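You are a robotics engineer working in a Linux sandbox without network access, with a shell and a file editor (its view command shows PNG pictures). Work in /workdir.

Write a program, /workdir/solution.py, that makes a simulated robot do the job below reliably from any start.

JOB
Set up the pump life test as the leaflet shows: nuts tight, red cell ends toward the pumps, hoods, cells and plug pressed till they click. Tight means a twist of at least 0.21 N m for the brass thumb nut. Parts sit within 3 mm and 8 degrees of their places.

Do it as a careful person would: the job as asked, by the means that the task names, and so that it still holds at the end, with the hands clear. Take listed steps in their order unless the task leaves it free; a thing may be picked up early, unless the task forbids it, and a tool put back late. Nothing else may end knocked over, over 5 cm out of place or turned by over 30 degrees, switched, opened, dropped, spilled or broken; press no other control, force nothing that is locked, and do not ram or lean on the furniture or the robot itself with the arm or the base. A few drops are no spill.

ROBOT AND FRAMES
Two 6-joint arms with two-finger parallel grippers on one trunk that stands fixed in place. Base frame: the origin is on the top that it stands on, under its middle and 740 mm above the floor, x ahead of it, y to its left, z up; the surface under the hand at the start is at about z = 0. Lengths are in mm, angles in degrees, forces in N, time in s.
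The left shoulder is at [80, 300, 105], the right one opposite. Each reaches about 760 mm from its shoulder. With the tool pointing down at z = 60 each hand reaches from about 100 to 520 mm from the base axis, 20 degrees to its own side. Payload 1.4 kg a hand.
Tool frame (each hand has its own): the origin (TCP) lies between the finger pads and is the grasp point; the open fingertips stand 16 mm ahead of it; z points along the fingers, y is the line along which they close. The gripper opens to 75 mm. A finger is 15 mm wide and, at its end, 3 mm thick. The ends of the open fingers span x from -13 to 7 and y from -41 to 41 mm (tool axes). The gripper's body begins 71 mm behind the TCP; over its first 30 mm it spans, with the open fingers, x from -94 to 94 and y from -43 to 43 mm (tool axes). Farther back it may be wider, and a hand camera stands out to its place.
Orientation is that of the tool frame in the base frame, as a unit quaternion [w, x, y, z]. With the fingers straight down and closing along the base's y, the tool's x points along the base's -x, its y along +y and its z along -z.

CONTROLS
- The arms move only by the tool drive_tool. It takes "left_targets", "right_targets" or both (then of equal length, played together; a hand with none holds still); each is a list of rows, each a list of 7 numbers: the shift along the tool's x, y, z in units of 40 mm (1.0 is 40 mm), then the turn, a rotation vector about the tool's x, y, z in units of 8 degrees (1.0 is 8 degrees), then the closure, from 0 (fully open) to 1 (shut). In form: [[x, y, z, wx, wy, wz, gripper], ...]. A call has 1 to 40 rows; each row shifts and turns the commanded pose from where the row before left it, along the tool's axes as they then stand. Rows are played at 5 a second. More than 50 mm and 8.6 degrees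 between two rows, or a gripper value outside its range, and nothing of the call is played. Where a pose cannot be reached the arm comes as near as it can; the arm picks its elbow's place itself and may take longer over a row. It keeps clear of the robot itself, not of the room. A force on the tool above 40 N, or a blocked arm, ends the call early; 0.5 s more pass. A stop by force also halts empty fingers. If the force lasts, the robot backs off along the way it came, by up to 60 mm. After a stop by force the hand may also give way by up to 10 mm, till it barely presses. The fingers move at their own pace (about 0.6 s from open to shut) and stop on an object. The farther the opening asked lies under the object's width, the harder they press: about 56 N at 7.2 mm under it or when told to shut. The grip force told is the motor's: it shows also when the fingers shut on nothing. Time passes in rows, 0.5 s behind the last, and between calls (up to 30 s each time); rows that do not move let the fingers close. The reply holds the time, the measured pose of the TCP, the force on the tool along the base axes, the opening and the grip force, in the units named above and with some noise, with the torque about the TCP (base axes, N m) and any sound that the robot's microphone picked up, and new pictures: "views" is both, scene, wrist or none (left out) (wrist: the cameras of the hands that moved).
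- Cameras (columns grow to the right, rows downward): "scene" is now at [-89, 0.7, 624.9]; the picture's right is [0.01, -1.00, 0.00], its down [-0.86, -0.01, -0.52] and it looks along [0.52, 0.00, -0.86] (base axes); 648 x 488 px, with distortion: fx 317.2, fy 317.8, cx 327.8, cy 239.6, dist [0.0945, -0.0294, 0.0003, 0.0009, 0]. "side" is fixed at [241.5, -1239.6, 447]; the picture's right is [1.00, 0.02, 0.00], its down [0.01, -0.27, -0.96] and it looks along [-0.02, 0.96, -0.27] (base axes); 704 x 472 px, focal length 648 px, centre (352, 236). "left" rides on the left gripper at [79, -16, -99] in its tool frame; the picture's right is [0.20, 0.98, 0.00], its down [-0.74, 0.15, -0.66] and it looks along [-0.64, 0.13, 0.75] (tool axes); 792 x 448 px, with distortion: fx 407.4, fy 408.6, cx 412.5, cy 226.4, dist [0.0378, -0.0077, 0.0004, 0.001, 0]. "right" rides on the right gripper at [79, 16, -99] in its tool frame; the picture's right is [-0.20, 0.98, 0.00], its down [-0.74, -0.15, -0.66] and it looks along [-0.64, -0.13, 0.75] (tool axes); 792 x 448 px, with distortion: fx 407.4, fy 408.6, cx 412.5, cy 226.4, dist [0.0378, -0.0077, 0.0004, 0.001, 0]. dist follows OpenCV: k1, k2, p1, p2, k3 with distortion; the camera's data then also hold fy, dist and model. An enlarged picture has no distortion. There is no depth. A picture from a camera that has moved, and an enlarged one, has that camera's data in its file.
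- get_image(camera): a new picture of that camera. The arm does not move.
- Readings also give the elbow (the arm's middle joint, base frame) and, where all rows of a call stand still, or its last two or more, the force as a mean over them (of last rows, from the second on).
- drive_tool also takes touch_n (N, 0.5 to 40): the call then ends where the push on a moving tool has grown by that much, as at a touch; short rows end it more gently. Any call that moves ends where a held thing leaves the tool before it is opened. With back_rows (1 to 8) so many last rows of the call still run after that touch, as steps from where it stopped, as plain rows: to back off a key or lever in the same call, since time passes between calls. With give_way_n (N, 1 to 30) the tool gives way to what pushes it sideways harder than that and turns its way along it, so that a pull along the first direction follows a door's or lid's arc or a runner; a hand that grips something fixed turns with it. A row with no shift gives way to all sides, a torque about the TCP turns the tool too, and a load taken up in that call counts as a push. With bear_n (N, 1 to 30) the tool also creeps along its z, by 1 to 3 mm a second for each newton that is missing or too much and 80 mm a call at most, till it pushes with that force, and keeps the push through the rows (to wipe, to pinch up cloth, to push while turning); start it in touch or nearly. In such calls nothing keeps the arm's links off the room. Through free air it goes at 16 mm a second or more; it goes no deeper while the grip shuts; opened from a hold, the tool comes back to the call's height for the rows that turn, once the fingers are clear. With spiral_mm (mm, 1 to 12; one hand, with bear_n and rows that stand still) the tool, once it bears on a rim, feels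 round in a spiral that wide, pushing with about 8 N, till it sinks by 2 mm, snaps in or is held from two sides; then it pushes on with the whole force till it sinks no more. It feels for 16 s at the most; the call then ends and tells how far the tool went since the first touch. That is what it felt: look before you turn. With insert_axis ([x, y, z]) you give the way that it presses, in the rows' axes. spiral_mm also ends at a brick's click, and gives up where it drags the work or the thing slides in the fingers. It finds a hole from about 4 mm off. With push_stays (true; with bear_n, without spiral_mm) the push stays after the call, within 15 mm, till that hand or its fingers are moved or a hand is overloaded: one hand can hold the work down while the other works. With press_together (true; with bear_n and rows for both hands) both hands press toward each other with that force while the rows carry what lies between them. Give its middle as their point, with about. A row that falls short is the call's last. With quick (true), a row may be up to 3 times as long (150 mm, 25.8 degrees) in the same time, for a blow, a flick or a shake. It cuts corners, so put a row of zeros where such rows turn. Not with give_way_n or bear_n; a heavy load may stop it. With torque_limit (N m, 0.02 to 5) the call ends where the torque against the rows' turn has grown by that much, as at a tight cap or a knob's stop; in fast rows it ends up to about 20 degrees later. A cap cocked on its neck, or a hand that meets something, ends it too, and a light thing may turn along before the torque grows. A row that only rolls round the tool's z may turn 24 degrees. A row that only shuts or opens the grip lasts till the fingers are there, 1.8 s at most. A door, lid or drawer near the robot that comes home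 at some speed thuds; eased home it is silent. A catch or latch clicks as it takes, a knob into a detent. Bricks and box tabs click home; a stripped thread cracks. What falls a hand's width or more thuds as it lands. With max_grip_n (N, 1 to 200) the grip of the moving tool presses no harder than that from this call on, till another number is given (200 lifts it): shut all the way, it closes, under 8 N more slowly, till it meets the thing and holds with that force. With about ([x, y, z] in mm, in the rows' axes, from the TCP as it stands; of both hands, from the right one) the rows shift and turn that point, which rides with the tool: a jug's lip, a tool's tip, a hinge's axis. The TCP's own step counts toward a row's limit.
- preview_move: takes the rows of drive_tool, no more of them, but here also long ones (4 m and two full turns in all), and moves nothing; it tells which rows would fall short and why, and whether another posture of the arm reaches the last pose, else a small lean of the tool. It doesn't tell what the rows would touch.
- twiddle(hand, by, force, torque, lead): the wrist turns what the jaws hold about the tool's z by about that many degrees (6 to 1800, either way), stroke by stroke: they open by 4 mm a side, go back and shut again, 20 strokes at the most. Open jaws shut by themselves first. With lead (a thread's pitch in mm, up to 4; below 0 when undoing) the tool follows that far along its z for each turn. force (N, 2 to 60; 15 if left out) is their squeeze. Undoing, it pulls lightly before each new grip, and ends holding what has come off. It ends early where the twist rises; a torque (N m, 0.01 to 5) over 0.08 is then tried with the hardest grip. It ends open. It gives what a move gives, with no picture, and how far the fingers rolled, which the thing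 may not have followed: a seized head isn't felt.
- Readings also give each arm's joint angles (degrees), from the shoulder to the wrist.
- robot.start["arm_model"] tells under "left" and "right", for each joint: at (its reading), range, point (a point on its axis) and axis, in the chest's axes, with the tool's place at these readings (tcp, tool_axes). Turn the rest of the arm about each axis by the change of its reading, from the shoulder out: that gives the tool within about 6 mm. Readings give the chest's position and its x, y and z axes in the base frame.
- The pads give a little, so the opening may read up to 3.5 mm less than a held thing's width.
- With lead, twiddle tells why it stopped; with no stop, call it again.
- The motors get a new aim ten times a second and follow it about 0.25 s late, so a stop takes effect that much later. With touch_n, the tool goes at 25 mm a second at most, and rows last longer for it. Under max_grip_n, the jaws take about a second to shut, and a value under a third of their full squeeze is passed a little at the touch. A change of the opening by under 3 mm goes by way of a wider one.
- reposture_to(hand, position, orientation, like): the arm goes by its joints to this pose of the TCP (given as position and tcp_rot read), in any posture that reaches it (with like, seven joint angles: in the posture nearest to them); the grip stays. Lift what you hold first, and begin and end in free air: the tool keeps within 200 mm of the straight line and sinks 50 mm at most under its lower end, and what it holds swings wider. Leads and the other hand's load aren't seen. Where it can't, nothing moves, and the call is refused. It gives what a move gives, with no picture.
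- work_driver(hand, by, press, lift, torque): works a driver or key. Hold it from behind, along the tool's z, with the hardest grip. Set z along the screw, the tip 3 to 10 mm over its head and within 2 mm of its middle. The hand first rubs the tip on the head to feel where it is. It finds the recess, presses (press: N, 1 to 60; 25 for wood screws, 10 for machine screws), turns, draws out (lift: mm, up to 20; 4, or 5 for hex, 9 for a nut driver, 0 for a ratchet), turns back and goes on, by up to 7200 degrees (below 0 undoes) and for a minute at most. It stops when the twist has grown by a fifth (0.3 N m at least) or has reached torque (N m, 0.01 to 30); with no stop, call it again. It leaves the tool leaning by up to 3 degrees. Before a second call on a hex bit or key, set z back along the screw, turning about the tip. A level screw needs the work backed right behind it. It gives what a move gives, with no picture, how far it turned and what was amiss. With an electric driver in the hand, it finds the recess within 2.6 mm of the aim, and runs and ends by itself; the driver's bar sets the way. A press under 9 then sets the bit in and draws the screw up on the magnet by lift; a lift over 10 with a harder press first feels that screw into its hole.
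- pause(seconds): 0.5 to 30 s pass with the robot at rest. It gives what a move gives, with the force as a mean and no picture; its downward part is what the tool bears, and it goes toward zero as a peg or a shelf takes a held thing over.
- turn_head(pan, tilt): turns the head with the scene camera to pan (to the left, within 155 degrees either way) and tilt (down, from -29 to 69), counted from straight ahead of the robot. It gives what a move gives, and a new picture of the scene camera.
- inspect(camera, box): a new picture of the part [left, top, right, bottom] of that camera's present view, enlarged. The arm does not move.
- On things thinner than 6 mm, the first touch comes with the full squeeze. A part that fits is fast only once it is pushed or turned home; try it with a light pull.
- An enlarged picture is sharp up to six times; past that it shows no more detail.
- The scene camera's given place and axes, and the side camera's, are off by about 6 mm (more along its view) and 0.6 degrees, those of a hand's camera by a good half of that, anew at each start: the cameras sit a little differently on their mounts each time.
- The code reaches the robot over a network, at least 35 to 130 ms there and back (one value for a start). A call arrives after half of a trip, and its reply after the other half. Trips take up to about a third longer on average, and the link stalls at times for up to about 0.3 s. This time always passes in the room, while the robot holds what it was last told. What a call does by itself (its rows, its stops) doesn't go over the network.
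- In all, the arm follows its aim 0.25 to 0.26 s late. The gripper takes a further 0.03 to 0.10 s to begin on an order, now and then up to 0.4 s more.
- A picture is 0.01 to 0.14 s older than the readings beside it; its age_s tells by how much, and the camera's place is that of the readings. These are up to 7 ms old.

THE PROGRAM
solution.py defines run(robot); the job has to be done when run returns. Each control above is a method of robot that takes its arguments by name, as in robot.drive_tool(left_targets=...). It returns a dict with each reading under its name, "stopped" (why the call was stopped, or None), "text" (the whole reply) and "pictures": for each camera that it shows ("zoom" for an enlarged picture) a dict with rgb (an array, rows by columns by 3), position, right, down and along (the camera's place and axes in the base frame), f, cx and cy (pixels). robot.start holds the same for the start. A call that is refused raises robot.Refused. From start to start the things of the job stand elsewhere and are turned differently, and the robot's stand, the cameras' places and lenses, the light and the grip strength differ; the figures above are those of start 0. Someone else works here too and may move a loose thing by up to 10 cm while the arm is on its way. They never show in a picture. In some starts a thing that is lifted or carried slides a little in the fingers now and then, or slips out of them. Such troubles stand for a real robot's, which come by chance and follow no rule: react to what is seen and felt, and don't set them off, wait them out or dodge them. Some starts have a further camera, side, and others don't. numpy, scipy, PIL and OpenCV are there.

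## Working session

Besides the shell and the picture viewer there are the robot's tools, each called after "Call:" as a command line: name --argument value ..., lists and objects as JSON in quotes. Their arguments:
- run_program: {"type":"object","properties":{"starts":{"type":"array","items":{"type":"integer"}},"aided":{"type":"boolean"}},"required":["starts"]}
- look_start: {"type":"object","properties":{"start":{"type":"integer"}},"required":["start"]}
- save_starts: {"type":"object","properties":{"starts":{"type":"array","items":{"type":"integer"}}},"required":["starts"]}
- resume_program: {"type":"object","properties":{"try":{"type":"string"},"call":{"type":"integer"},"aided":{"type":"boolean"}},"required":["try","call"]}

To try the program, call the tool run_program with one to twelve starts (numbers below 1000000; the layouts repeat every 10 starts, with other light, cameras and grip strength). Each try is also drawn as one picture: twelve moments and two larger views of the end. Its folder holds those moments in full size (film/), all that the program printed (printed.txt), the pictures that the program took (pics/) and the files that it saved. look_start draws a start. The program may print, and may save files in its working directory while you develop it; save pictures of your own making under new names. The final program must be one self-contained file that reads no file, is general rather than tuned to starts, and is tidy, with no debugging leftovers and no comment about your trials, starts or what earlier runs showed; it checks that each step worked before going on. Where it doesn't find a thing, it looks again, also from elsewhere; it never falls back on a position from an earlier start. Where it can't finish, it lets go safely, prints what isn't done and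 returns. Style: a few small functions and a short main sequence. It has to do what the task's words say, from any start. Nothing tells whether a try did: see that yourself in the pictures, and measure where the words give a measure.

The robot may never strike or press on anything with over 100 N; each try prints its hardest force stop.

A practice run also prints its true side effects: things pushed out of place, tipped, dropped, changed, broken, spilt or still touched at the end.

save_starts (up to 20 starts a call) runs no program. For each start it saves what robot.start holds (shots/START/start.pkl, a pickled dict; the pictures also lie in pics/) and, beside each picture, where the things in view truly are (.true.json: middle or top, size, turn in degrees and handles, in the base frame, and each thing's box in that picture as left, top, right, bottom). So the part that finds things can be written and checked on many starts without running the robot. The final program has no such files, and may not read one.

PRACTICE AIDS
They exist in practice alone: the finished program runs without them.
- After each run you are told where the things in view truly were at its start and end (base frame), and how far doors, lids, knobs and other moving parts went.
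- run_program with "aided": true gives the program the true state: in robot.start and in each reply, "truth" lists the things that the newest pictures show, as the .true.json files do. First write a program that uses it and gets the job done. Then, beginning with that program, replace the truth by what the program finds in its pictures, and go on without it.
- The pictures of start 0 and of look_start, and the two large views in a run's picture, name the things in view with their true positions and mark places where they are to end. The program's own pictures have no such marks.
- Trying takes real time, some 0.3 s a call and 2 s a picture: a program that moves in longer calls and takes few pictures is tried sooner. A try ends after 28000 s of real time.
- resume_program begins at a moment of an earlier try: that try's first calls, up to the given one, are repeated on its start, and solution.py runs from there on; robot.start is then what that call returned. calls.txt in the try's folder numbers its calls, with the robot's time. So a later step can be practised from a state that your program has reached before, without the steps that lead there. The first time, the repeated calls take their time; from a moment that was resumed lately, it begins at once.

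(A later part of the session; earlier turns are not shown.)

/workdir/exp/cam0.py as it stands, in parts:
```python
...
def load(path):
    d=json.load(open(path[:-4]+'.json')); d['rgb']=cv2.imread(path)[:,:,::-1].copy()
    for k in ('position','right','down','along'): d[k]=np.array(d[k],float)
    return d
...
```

```bash
cd /workdir && cat src/f_bench.py src/dev_log.py tools/build.py exp/survey.py exp/dev.py exp/shapes0.py tools/mont.py
```

```text
# ---------------------------------------------------------------- the bench

def blobs(view, mask, height):
    """Place at that height, and area in square mm, of each patch of a mask."""
    mask = cv2.morphologyEx(mask.astype(np.uint8) * view.valid, cv2.MORPH_OPEN, np.ones((2, 2), np.uint8))
    _, _, stats, middles = cv2.connectedComponentsWithStats(mask)
    places = view.at_height(middles[1:], height)
    depths = apply(inv(view.pose), places)[:, 2]
    return [(place, count * (depth / view.f) ** 2)
            for place, count, depth in zip(places, stats[1:, cv2.CC_STAT_AREA], depths) if depth > 0]


def is_red(r, g, b):
    return (r > 2.3 * g) & (r > 2 * b) & (r > 50) & (g - b < 0.13 * r)


def colour_balance(fits):
    """Gains that make the fixture's plate a medium grey."""
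    spots = box((-50, -30, -10, 70), (-100, -50, 0, 50, 100), [12])
    seen = []
    for fit in fits:
        points = apply(fit.pose, spots)
        pixels = fit.view.project(points)
        free = fit.view.shows(pixels)
        for frame, pieces in [(fit.pose, FIXTURE), *fit.view.blockers]:
            free &= ~hidden(fit.view.pose[:3, 3], points, frame, pieces)
        seen += list(fit.view.colours(pixels[None])[0][free])
    return 120 / np.median(seen, 0)


def level(frame, height=0):
    """The pose set flat, at that height."""
    return pose([*frame[:2, 3], height], turn(UP * bearing(frame[:3, 0])))


class Bench:
    """What stands where on the table, and the head camera that watches it."""

    def __init__(self, robot):
        self.robot = robot
        self.overview = View(robot.start["pictures"]["scene"])
        self.balance, self.correction = 1.0, np.eye(4)
        self.fixture, self.parts = None, []
        feet = [Piece(lathe([(55, 0), (55, 150)], 60, y)) for y in (300, -300)]
        mast = Piece(np.r_[lathe([(60, 0)], 0, 0), lathe([(30, 400)], -80, 0)])
        self.furniture = [(pose(), [*feet, mast])]

    def solids(self, *without):
        return self.furniture + [(part.pose, part.kind.pieces) for part in self.parts if part not in without]

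    def look(self, middle, radius):
        """An enlarged picture of the head camera round a point."""
        pixels = self.overview.project(apply(inv(self.correction), lathe([(radius, 0)]) + middle))
        low, high = np.maximum(pixels.min(0), 0), np.minimum(pixels.max(0), self.overview.size)
        reply = self.robot.inspect(camera="scene", box=[int(v) for v in (*low, *high)])
        view = View(reply["pictures"]["zoom"], self.balance)
        view.pose = self.correction @ view.stated
        note_view(view, self)  #DEV
        return view

    def fit_fixture(self, view):
        """The best match of the fixture to any four red terminals in a row."""
        reds = np.array([place for place, area in blobs(view, is_red(*cv2.split(view.rgb)), 26) if 120 < area < 700])
        fits = []
        for left, right in itertools.permutations(reds, 2):
            row = np.linspace(left, right, 4)
            if (left[1] > right[1] and abs(norm(left - right) - 150) < 12
                    and norm(row[:, None] - reds, axis=2).min(1).max() < 6):
                guess = pose(row.mean(0), turn(UP * (bearing(left - right) - 90))) @ pose([5, 0, -26])
                fits.append(Fit(view, guess, FIXTURE, [15, 15, 15, 1.5, 1.5, 2], 15))
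        return max((fit for fit in fits if fit.support > 0.45), key=lambda fit: fit.support, default=None)

    def find_fixture(self):
        """Find the fixture, and by it the error in the head camera's place."""
        for middle in ([300, 0, 0], [300, 150, 0], [300, -150, 0]):
            rough = self.fit_fixture(self.look(middle, 270))
            fit = rough and self.fit_fixture(self.look(rough.pose[:3, 3], 170))
            if fit:
                self.fixture = level(fit.pose)
                self.correction = self.fixture @ inv(fit.pose)
                self.balance = colour_balance([fit])
                self.furniture.append((self.fixture, FIXTURE))
                note("fixture", fit.support, change_to(fit.pose, np.eye(4)), self.balance)  #DEV
                return
        raise Failed("the fixture was not found")


import pickle, time, traceback
np.set_printoptions(precision=2, suppress=True, linewidth=250)
_LOG = open('log.txt', 'w'); _VIEWS = open('views.pkl', 'wb'); _S = dict(calls=0, t=0, t0=time.time())
def note(*a):
    print('[%d %.0fs %.0fr]' % (_S['calls'], _S['t'], time.time() - _S['t0']), *[round(float(x), 2) if isinstance(x, (float, np.floating)) else x for x in a], file=_LOG, flush=True)
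def note_reply(arm, r):
    _S['t'] = r.get('time_s', 0)
    extra = {k: v for k, v in r.items() if not k.startswith(('left_', 'right_', 'chest', 'head', 'time_s', 'text', 'pictures', 'arm_model', 'truth')) and 'joints allow' not in k and v is not None}
    if extra: note('   REPLY', extra, 'F', arm.force, 'M', arm.torque, 'gap', arm.gap)
    elif norm(arm.force) > 12: note('   force', arm.force)
_PENDING = []
def flush_views():
    for n, v, e in _PENDING: pickle.dump(dict(call=n, pose=v.pose, stated=v.stated, **e), _VIEWS)
    _VIEWS.flush(); _PENDING.clear()
def note_view(view, o):
    flush_views(); b = getattr(o, 'bench', o); view.call = _S['calls']
    _PENDING.append((_S['calls'], view, dict(balance=o.balance, name=getattr(o, 'name', 'zoom'), gap=getattr(o, 'gap', None), mount=o.model.mount if hasattr(o, 'model') else None, fixture=getattr(b, 'fixture', None),
        hold=getattr(o, 'hold', None), load=o.load.kind.name if getattr(o, 'load', None) else None, parts=[(p.kind.name, p.pose) for p in getattr(b, 'parts', [])])))
class _Counting:
    def __init__(s, r): s._r = r; s.start = r.start; s.Refused = r.Refused
    def __getattr__(s, n):
        f = getattr(s._r, n)
        def g(**k):
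            _S['calls'] += 1
            return f(**k)
        return g
_run = run
def run(robot):
    try: _run(_Counting(robot))
    finally: flush_views(); note('END')
#!/usr/bin/env python3
import sys, glob
# build.py [final] [extra.py ...]
args=sys.argv[1:]; final='final' in args
s=''.join(open(f).read() for f in sorted(glob.glob('/workdir/src/[a-z]_*.py')))
if final: s=''.join(l for l in s.splitlines(True) if '#DEV' not in l).rstrip()+'\n'
else: s+=''.join(open(a).read() for a in args)+open('/workdir/src/dev_log.py').read()
compile(s,'solution.py','exec'); open('/workdir/solution.py','w').write(s); print(len(s.splitlines()),'lines')
def run(robot):
    bench=Bench(robot); bench.find_fixture(); F=bench.fixture
    bench.furniture.append((F,[Piece(box((60,160),(200,300),(0,100))),Piece(np.r_[box((215,400),(-150,300),[0]),box([400],(-150,300),[265])])]))
    L,R=Arm(robot,bench,'left'),Arm(robot,bench,'right')
    for a in (L,R):
        a.move(paced([a.aim]+[a.leaning(raised(a.hand,h)) for h in (15,30,50,70)])); a.park()
    for y in (200,-200): bench.look([290,y,0],245)
    bench.look(apply(F,[160,0,20]),170)
    for a in (L,R):
        a.calibrate()
        # does the swing centre the backlash?
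        for k in range(4):
            g=pose(apply(F,[0,(50-k%2*60)*a.side,70]),attitude(-30*a.side,22)); a.travel(a.model.joints(g)); a.settle(g)
            f=a.sight_fixture(a.look()); note('after settle',f and change_to(f.pose,F))
        pts=[([80,220,50],-20),([80,280,50],20),([140,220,50],-50),([160,0,15],-80),([160,60,15],-50)] if a is L else [([140,-215,13],0),([140,-300,13],0),([140,-260,13],70),([160,0,15],80)]
        pts=[(apply(F,p),y) for p,y in pts]
        pts+=[(np.array([x,y*a.side,15]),-yaw*a.side) for x,y,yaw in ((300,300,0),(290,200,20),(170,160,50),(160,270,70))]
        for p,yaw in pts:
            for lean,d in ((22,50),(5,70)):
                for dd in (0,20,40,60):
                    q=a.leaning(pose(p+UP*(d+dd),attitude(yaw,lean))@pose([0,0,-20]))
                    if q is not None and a.room([q],75,bench.solids()).min()>10: break
                else: continue
                bench.furniture.append((pose(),[Piece(box((0,400),(-400,400),(0,55)))]))
                try: a.travel(q); a.play([a.aim]); a.look()
                except Failed as e: note(e)
                bench.furniture.pop()
        a.park()
import sys, glob, pickle, json
sys.path.insert(0,'/workdir/exp')
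from cam0 import load
np.set_printoptions(precision=2, suppress=True, linewidth=200)
def draw(view,frame,pcs,blockers=(),im=None,sc=1):
    if im is None: im=cv2.resize(np.clip(view.rgb[:,:,::-1],0,255).astype(np.uint8),None,fx=sc,fy=sc,interpolation=cv2.INTER_CUBIC)
    P,n,c=outline(view,frame,pcs,blockers)
    if len(P)==0: return im
    uv=view.project(apply(frame,P)); e,d=nearest_edges(view,uv,n,c,2)
    ok=(norm(e-uv,axis=1)<1.2)&(d>.2)
    for p,o in zip(uv,ok): cv2.circle(im,tuple(np.rint(((p+.5)*sc-.5)*16).astype(int)),12,(0,255,0) if o else (255,0,255),-1,cv2.LINE_AA,4)
    return im
def mont(ims,cols,path):
    h=max(i.shape[0] for i in ims); w=max(i.shape[1] for i in ims)
    M=np.zeros(((len(ims)+cols-1)//cols*h,cols*w,3),np.uint8)
    for k,i in enumerate(ims): M[k//cols*h:k//cols*h+i.shape[0],k%cols*w:k%cols*w+i.shape[1]]=i
    cv2.imwrite(path,M)
def label(im,t): cv2.putText(im,t,(3,14),0,0.5,(0,255,255),1); return im
def bundle(items,build,G,rounds=4,fixed=(),spread=(20,20,20,4,4,4),verbose=True):
    """items: list of [view,pose,blockers,(spread)]. Refines G by Schur complement."""
    G=dict(G); keys=[k for k in G if k not in fixed]
    for rd in range(rounds):
        spec=build(G); pcs=pieces(spec)
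        dv=[np.stack([(np.array(build({**G,k:G[k]+.01})[i][1])-spec[i][1])*100 for k in keys],-1) for i in range(len(spec))]
        H=np.eye(len(keys))*0.3; b=np.zeros(len(keys)); stats={}
        for it in items:
            v,T,bl=it[:3]; sp=it[3] if len(it)>3 else spread
            fit=Fit(v,T,pcs,sp,0,bl); it[1]=T=fit.pose
            Js=[];ms=[];ws=[]
            for i,pc in enumerate(pcs):
                P,n,c=outline(v,T,[pc],[(T,pcs),*bl])
                if len(P)==0: continue
                uv=v.project(apply(T,P)); e,d=nearest_edges(v,uv,n,c,4 if rd<rounds-2 else 2.5); m=((uv-e)*n).sum(1)
                h=cv2.convexHull(v.project(apply(T,pc.points)).astype(np.float32),returnPoints=False)[:,0]; h2=np.roll(h,-1)
                A,B=pc.points[h],pc.points[h2]; t=np.clip(((P[:,None]-A)*(B-A)).sum(-1)/(((B-A)**2).sum(-1)+1e-12),0,1)
                k=norm(A+t[...,None]*(B-A)-P[:,None],axis=-1).argmin(1); t=t[np.arange(len(P)),k][:,None,None]
                dP=dv[i][h[k]]*(1-t)+dv[i][h2[k]]*t
                g=np.stack([((v.project(apply(T,P+s))-uv)*n).sum(1)*100 for s in np.eye(3)*.01],1)
                Jp=np.stack([((v.project(apply(nudged(T,s),P))-uv)*n).sum(1)*100 for s in np.eye(6)*.01],1)
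                Js.append(np.c_[Jp,np.einsum('nc,nck->nk',g,dP)]); ms.append(m); ws.append(d/(1+(m/(2.0 if rd<rounds-2 else 1))**2)**2)
                stats.setdefault(spec[i][0],[]).append(np.c_[m,d])
            if not Js: continue
            J=np.concatenate(Js); m=np.concatenate(ms); w=np.concatenate(ws)
            A=J.T@(J*w[:,None]); r=J.T@(w*m); K=A[6:,:6]@inv(A[:6,:6]+fit.prior)
            H+=A[6:,6:]-K@A[:6,6:]; b+=r[6:]-K@r[:6]
        d=-np.linalg.solve(H,b)
        for k,x in zip(keys,d): G[k]+=x
    if verbose:
        print({k:round(float(x),2) for k,x in G.items()})
        for k,s in stats.items():
            s=np.concatenate(s); ok=(abs(s[:,0])<1.2)&(s[:,1]>.2); print(' ',k,len(s),'found %.2f mean %.2f sd %.2f'%(ok.mean(),s[ok,0].mean(),s[ok,0].std()))
    return G
LIGHT = np.array([1, 1, 1]) / 3
DARK, RED, WARM, GREEN = -LIGHT, np.array([.7, -.7, 0]), np.array([.7, 0, -.7]), np.array([-.7, 1, -.3])
class Piece:
    def __init__(self, points, cue=None, solid=True):
        self.points, self.cue = np.array(points, float), cue
        self.middle = self.points.mean(0)
        self.radius = norm(self.points - self.middle, axis=1).max()
        self.faces = np.unique(ConvexHull(self.points).equations.round(5), axis=0) if solid else None
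def box(xs, ys, zs): return np.array(list(itertools.product(xs, ys, zs)), float)
def lathe(profile, x=0, y=0):
    a = np.radians(np.arange(0, 360, 10))
    return np.concatenate([np.c_[x + r * np.cos(a), y + r * np.sin(a), np.full(len(a), z)] for r, z in profile])
G=dict(px0=-80,px1=80,py=150,pz=12,rx=40,rr=21.3,rz=18,ri=19.3,posty=124,postr=9,postz=80,studr=4,studz=106,hx0=-67,hw=11,hz=28,hf=18,redx0=-12,redx1=1,redz=29,redc=2.5,redw=11,plusx=-4,plusl=3,plusw=.6,pinx=-40,piny=-124,discr=13,discz=14,pinr=5,pinz=26)
def fixture(g):
    g=type('g',(),g)
    P=[('plate',box((g.px0,g.px1),(-g.py,g.py),(0,g.pz)),np.array([.8,0,-.4]),True)]
    for y in (75,25,-25,-75):
        P+=[('red',np.r_[box((g.redx0,g.redx1),(y-g.redw,y+g.redw),(12,g.redz-g.redc)),box((g.redx0+g.redc,g.redx1),(y-g.redw,y+g.redw),(g.redz,))],RED,True),
            ('floor',box((g.hx0,g.redx0),(y-g.hw,y+g.hw),(12,g.hf)),DARK,True),
            ('end',box((g.hx0,g.hx0+3),(y-g.hw,y+g.hw),(12,g.hz)),DARK,True),
            ('plus',box((g.plusx-g.plusl,g.plusx+g.plusl),(y-g.plusw,y+g.plusw),(g.redz,)),-RED,False),
            ('plus',box((g.plusx-g.plusw,g.plusx+g.plusw),(y-g.plusl,y+g.plusl),(g.redz,)),-RED,False),
            ('ringo',lathe([(g.rr,g.rz)],g.rx,y),LIGHT,False),
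            ('ringi',lathe([(g.ri,g.rz)],g.rx,y),DARK,False)]
        for s in (-1,1):
            for xs in ((g.hx0,g.hx0+14),(g.redx0-9,g.redx0)): P+=[('wall',box(xs,(y+s*7.5,y+s*g.hw),(12,25)),None,True)]
    for y in (g.posty,-g.posty):
        P+=[('post',lathe([(g.postr,12),(g.postr,g.postz)],g.rx,y),None,True),('posttop',lathe([(g.postr,g.postz)],g.rx,y),np.array([.8,0,-.4]),False),('stud',lathe([(g.studr,g.postz),(g.studr,g.studz-1.5),(g.studr-1.5,g.studz)],g.rx,y),np.array([.8,0,-.4]),True)]
    P+=[('disc',lathe([(g.discr,12),(g.discr,g.discz)],g.pinx,g.piny),DARK,True),('pin',lathe([(g.pinr,g.discz),(g.pinr,g.pinz-2),(g.pinr-2,g.pinz)],g.pinx,g.piny),WARM,True)]
    return P
def pieces(P): return [Piece(*p[1:]) for p in P]
G.update(px0=-79.7,px1=79.9,py=149.8,pz=11.8,rz=17.3,studz=105,hz=29,hf=14.6,redx0=-9.8,redx1=1.8,redz=29.2,redc=2,plusx=-2.7,plusl=2.6,plusw=.8,discz=14.6,pinr=4.8,pinz=25.6)
def fix2(g): return [p for p in fixture(g) if p[0] not in ('plus','ringi')]
def fingers(gap):
    out=[]
    for s in (1,-1):
        P=np.array([[9,0,14],[9,3,14],[-13,0,16],[-13,3,16],[11,0,-62],[11,26,-62],[-94,0,-62],[-94,26,-62],[11,0,-100],[11,26,-100]],float)
        out.append(Piece((P+[0,gap/2,0])*[1,s,1]))
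    out.append(Piece(box((-94,14),(-43,43),(-120,-66))))
    return out
#!/usr/bin/env python3
import sys, cv2, numpy as np, os
# usage: mont.py out cols scale files...
out, cols, sc = sys.argv[1], int(sys.argv[2]), float(sys.argv[3])
ims=[]
for f in sys.argv[4:]:
    im=cv2.imread(f)
    im=cv2.resize(im,None,fx=sc,fy=sc,interpolation=cv2.INTER_AREA if sc<1 else cv2.INTER_CUBIC)
    p=f.split('/')
    cv2.putText(im,(p[-3][:12]+'/' if len(p)>2 else '')+p[-1][:-4],(3,12),0,0.4,(0,255,255),1)
    ims.append(im)
h=max(i.shape[0] for i in ims); w=max(i.shape[1] for i in ims)
rows=(len(ims)+cols-1)//cols
M=np.zeros((rows*h,cols*w,3),np.uint8)
for k,i in enumerate(ims):
    M[k//cols*h:k//cols*h+i.shape[0],k%cols*w:k%cols*w+i.shape[1]]=i
cv2.imwrite(out,M)
```

```bash
cd /workdir && ls runs/007_start0/pics | grep png | tr '\n' ' '; echo; ls start0/pics; cat exp/cam0.py; ls shots/0 shots/0/pics; python3 -c "
import json
d=json.load(open('shots/0/pics/000_scene.true.json'));print(json.dumps(d)[:2500])"
```

```text
000_left.png 000_right.png 000_scene.png 000_side.png 001_zoom.png 002_zoom.png 008_zoom.png 009_zoom.png 010_zoom.png 014_left.png 018_left.png 021_left.png 025_left.png 028_left.png 032_left.png 035_left.png 039_left.png 044_left.png 048_left.png 051_left.png 057_left.png 060_left.png 064_left.png 067_left.png 071_left.png 074_left.png 078_left.png 081_left.png 085_left.png 088_left.png 092_left.png 095_left.png 099_left.png 102_left.png 106_left.png 109_left.png 113_left.png 116_left.png 121_right.png 125_right.png 128_right.png 132_right.png 135_right.png 139_right.png 142_right.png 145_right.png 150_right.png 155_right.png 158_right.png 162_right.png 165_right.png 169_right.png 172_right.png 175_right.png 178_right.png 182_right.png 185_right.png 188_right.png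 192_right.png 195_right.png 198_right.png 201_right.png 205_right.png 208_right.png 211_right.png 
000_left.json
000_left.png
000_right.json
000_right.png
000_scene.json
000_scene.png
000_side.json
000_side.png
import json, cv2, numpy as np
def load(path):
    d=json.load(open(path[:-4]+'.json')); d['rgb']=cv2.imread(path)[:,:,::-1].copy()
    for k in ('position','right','down','along'): d[k]=np.array(d[k],float)
    return d
def proj(d,P):
    R=np.array([d['right'],d['down'],d['along']]); X=(np.asarray(P,float)-d['position'])@R.T
    x,y=X[...,0]/X[...,2],X[...,1]/X[...,2]
    if 'dist' in d:
        k1,k2,p1,p2,k3=d['dist']; r=x*x+y*y; s=1+k1*r+k2*r*r
        x,y=x*s+2*p1*x*y+p2*(r+2*x*x),y*s+p1*(r+2*y*y)+2*p2*x*y
    return np.stack([x*d['f']+d['cx']-.5,y*d.get('fy',d['f'])+d['cy']-.5],-1)
def ray(d,u,v): return d['along']+d['right']*(u+.5-d['cx'])/d['f']+d['down']*(v+.5-d['cy'])/d['f']
def hit(d,u,v,val,ax=2):
    r=ray(d,u,v); return d['position']+r*(val-d['position'][ax])/r[ax]
shots/0:
pics
start.pkl

shots/0/pics:
000_left.json
000_left.png
000_left.true.json
000_right.json
000_right.png
000_right.true.json
000_scene.json
000_scene.png
000_scene.true.json
000_side.json
000_side.png
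000_side.true.json
{"time_s": 0.0, "things": [{"name": "clamp bar", "centre": [470.0, -3.0, 20.0], "size": [276.0, 42.0, 12.0], "yaw": -89.0, "tilt": 0, "foot_top_z": [14.0, 26.0], "box": [276, 170, 385, 185]}, {"name": "contact socket", "centre": [166.0, 268.0, 13.0], "size": [34.0, 34.0, 26.0], "yaw": -88.0, "tilt": 0, "foot_top_z": [0.0, 26.0], "box": [187, 279, 209, 299]}, {"name": "green-banded pump", "centre": [390.0, 275.0, 55.0], "size": [24.0, 24.0, 94.0], "yaw": -90.0, "tilt": 0, "foot_top_z": [8.0, 102.0], "box": [201, 177, 220, 205]}, {"name": "contact socket", "centre": [151.0, 137.0, 13.0], "size": [34.0, 34.0, 26.0], "yaw": -119.0, "tilt": 0, "foot_top_z": [0.0, 26.0], "box": [252, 286, 271, 306]}, {"name": "green-banded pump", "centre": [450.0, 275.0, 55.0], "size": [24.0, 24.0, 94.0], "yaw": -20.0, "tilt": 0, "foot_top_z": [8.0, 102.0], "box": [212, 164, 225, 186]}, {"name": "contact socket", "centre": [300.0, 299.0, 13.0], "size": [34.0, 34.0, 26.0], "yaw": -96.0, "tilt": 0, "foot_top_z": [0.0, 26.0], "box": [188, 224, 208, 243]}, {"name": "green-banded pump", "centre": [390.0, 215.0, 55.0], "size": [24.0, 24.0, 94.0], "yaw": 50.0, "tilt": 0, "foot_top_z": [8.0, 102.0], "box": [230, 176, 245, 205]}, {"name": "contact socket", "centre": [294.0, 186.0, 13.0], "size": [34.0, 34.0, 26.0], "yaw": -80.0, "tilt": 0, "foot_top_z": [0.0, 26.0], "box": [238, 227, 256, 246]}, {"name": "green-banded pump", "centre": [450.0, 215.0, 55.0], "size": [24.0, 24.0, 94.0], "yaw": 120.0, "tilt": 0, "foot_top_z": [8.0, 102.0], "box": [234, 156, 249, 186]}, {"name": "blue battery cell", "centre": [450.0, -198.0, 13.0], "size": [15.0, 50.0, 14.0], "yaw": -90.0, "tilt": 0, "foot_top_z": [6.0, 20.0], "box": [403, 177, 411, 195]}, {"name": "mist hood", "centre": [119.0, -139.0, 25.0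], "size": [29.0, 29.0, 50.0], "yaw": -59.0, "tilt": 0, "foot_top_z": [0.0, 50.0], "box": [389, 298, 409, 321]}, {"name": "blue battery cell", "centre": [450.0, -244.0, 13.0], "size": [15.0, 50.0, 14.0], "yaw": 90.0, "tilt": 0, "foot_top_z": [6.0, 20.0], "box": [421, 176, 430, 195]}, {"name": "mist hood", "centre": [174.0, -175.0, 25.0], "size": [29.0, 29.0, 50.0], "yaw": -73.0, "tilt": 0, "foot_top_z": [0.0, 50.0], "box": [403, 273, 423, 296]}, {"name": "blue battery cell", "centre": [450.0, -290.0, 13.0], "size": [15.0, 50.0, 14.0], "yaw": 90.0, "tilt": 0, "foot_top_z": [6.0, 20.0], "box": [440, 176, 449, 196]}, {"name": "mist hood", "centre": [288.0, -196.0, 25.0], "size": [29.0, 29.0, 50.0], "yaw": -11
```

View /workdir/start0/pics/000_scene.png

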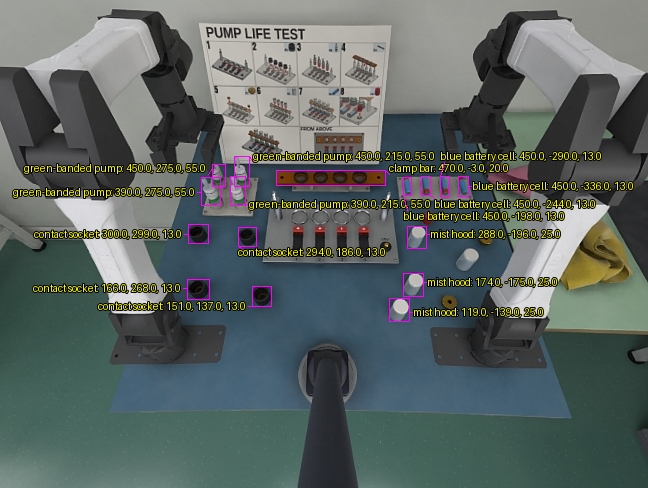

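```bash
cd /workdir && P=runs/007_start0/pics; python3 tools/mont.py tmp/m1.png 2 1 $P/060_left.png $P/064_left.png $P/067_left.png $P/074_left.png $P/081_left.png $P/088_left.png; python3 tools/mont.py tmp/m2.png 2 1 $P/008_zoom.png $P/009_zoom.png
```

```text
(no output)
```

View /workdir/tmp/m1.png

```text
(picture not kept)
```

View /workdir/tmp/m2.png

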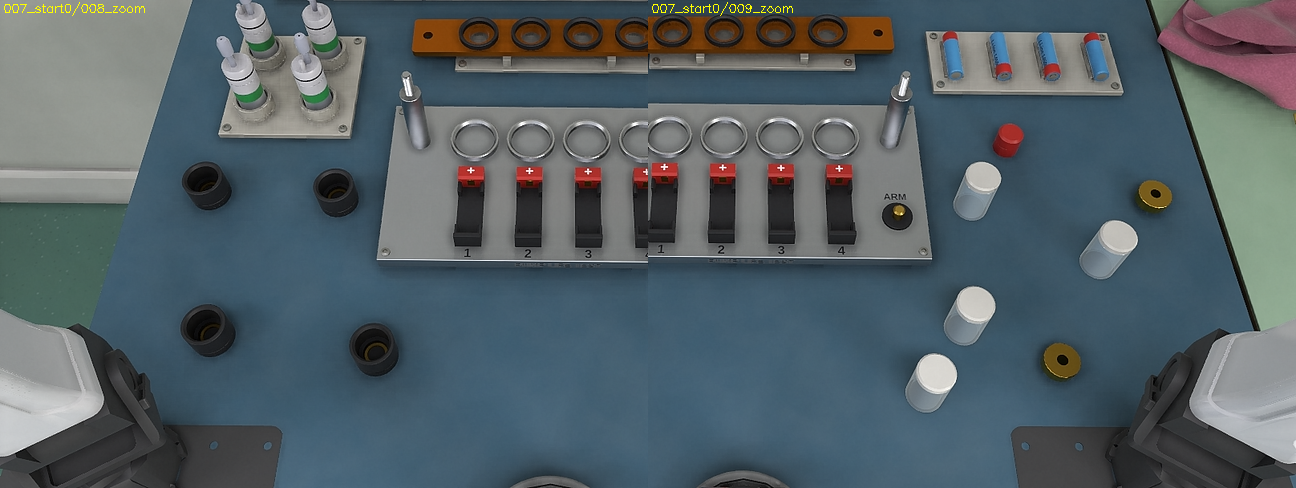

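```bash
cd /workdir; P=runs/007_start0/pics; python3 tools/mont.py tmp/m1.png 2 1 $P/095_left.png $P/102_left.png $P/165_right.png $P/178_right.png $P/192_right.png $P/198_right.png  $P/201_right.png $P/211_right.png
```

```text
(no output)
```

View /workdir/tmp/m1.png

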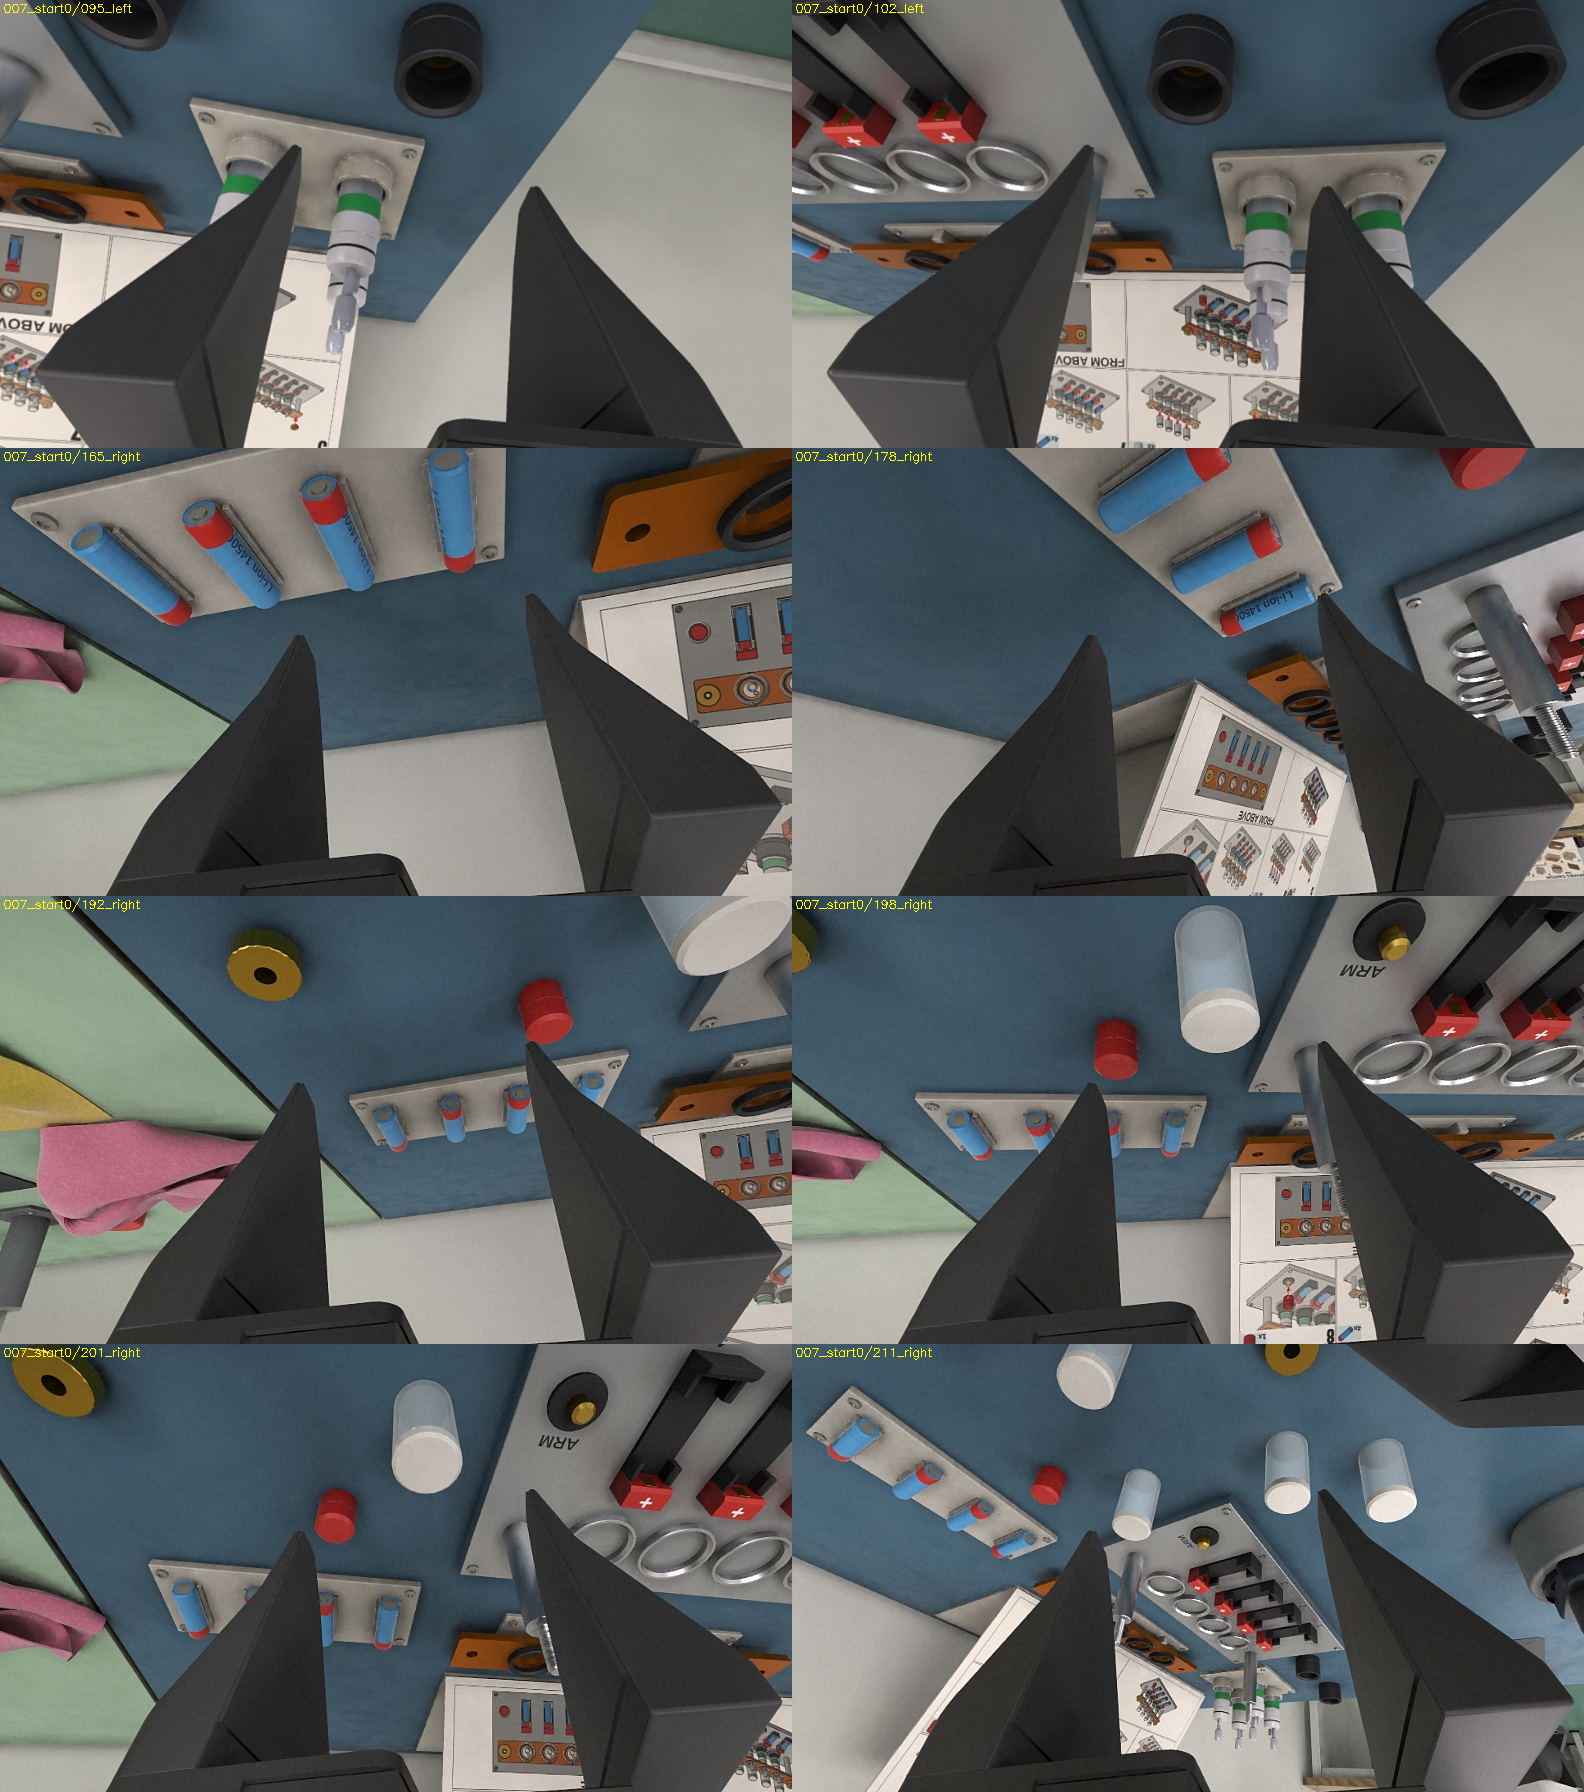

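```bash
cd /workdir && cat runs/007_start0/log.txt | grep -v -e travel -e settle | head -30; ls runs/007_start0; cat runs/007_start0/printed.txt | head; python3 -c "
import json
for s in (0,1,4,8,16,3):
  d=json.load(open(f'shots/{s}/pics/000_scene.true.json'))
  print(s,[(t['name'].split()[-1],*map(int,t['centre'][:2])) for t in d['things']])"
```

```text
[2 0s 3r] fixture 0.85 [310.31  -2.5  -11.83   0.22   0.48   0.06] [0.93 0.93 0.94]
[33 35s 59r] calibrated left [0.89 0.84 0.9  0.91 0.9  0.83 0.89 0.84] 0.99 [-0.1   0.17  0.01] [ 0.89 -0.58 -1.94  0.12 -0.65  0.   -3.46 -1.54  3.39 -0.43 -0.   -0.01  0.02  0.05 -0.26  0.21 -0.03 -5.5  -0.    0.1  -0.01 -0.05  0.14  0.  ] [1.   1.03 1.05]
[123 139s 210r] calibrated right [0.9  0.85 0.91 0.88 0.91 0.87 0.92 0.84] 0.97 [-0.   -0.04  0.67] [-4.17  1.45 -2.86 -0.08 -0.93 -0.01 -0.5  -0.81 -0.07 -0.11 -0.12  0.04 -0.06  0.39 -0.7  -0.99  0.22 -0.97  0.    0.12 -0.02 -0.01  0.09  0.  ] [0.95 0.98 0.99]
[183 210s 300r] END
calls.txt
film
film.png
log.txt
pics
printed.txt
solution.py
views.pkl
0 [('bar', 470, -3), ('socket', 166, 268), ('pump', 390, 275), ('socket', 151, 137), ('pump', 450, 275), ('socket', 300, 299), ('pump', 390, 215), ('socket', 294, 186), ('pump', 450, 215), ('cell', 450, -198), ('hood', 119, -139), ('cell', 450, -244), ('hood', 174, -175), ('cell', 450, -290), ('hood', 288, -196), ('cell', 450, -336)]
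1 [('bar', 420, 45), ('socket', 137, 330), ('pump', 340, 325), ('socket', 131, 213), ('pump', 400, 325), ('socket', 194, 246), ('pump', 340, 265), ('socket', 267, 269), ('pump', 400, 265), ('cell', 400, -148), ('hood', 148, -124), ('cell', 400, -194), ('hood', 151, -254), ('cell', 403, -255), ('hood', 154, -180), ('cell', 400, -286)]
4 [('bar', 420, 45), ('socket', 200, 329), ('pump', 340, 325), ('socket', 115, 199), ('pump', 400, 325), ('socket', 198, 267), ('pump', 340, 265), ('socket', 273, 301), ('pump', 400, 265), ('cell', 400, -148), ('hood', 104, -43), ('cell', 400, -194), ('hood', 90, -123), ('cell', 400, -240), ('hood', 181, -149), ('cell', 399, -286)]
8 [('bar', 470, -5), ('socket', 150, 264), ('pump', 390, 275), ('socket', 219, 189), ('pump', 450, 275), ('socket', 293, 276), ('pump', 390, 215), ('socket', 321, 211), ('pump', 450, 215), ('cell', 450, -198), ('hood', 198, -207), ('cell', 450, -244), ('hood', 345, -325), ('cell', 450, -290), ('hood', 272, -223), ('cell', 450, -336)]
16 [('bar', 470, -5), ('socket', 165, 239), ('pump', 390, 275), ('socket', 115, 79), ('pump', 450, 275), ('socket', 234, 282), ('pump', 390, 215), ('socket', 260, 195), ('pump', 450, 215), ('cell', 450, -198), ('hood', 163, -139), ('cell', 450, -244), ('hood', 119, -206), ('cell', 450, -305), ('hood', 238, -231), ('cell', 450, -336)]
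3 [('bar', 473, -3), ('socket', 155, 184), ('pump', 390, 275), ('socket', 154, 97), ('pump', 450, 275), ('socket', 196, 301), ('pump', 390, 215), ('socket', 236, 228), ('pump', 450, 215), ('cell', 450, -198), ('hood', 155, -158), ('cell', 437, -259), ('hood', 245, -293), ('cell', 450, -290), ('hood', 378, -214), ('cell', 450, -336)]
```

```bash
cd /workdir && python3 - <<'E'
import cv2,numpy as np
P='runs/007_start0/pics/'
def crop(f,x0,y0,x1,y1,s): return cv2.resize(cv2.imread(P+f)[y0:y1,x0:x1],None,fx=s,fy=s,interpolation=cv2.INTER_CUBIC)
ims=[crop('060_left.png',380,0,640,220,3),crop('095_left.png',290,140,420,360,3),np.clip(crop('095_left.png',370,0,510,130,4)*2.0,0,255).astype(np.uint8),crop('088_left.png',300,0,560,180,3),crop('192_right.png',210,20,320,120,5),crop('198_right.png',290,0,480,190,3)]
W=1800;M=np.zeros((1240,W,3),np.uint8);x=0;y=0
for i in ims:
    if x+i.shape[1]>W: x=0;y=660
    w=min(i.shape[1],W-x); M[y:y+i.shape[0],x:x+w]=i[:,:w]; x+=i.shape[1]
    if y and x>1300: x=1230
cv2.imwrite('tmp/m1.png',M)
E
```

```text
(no output)
```

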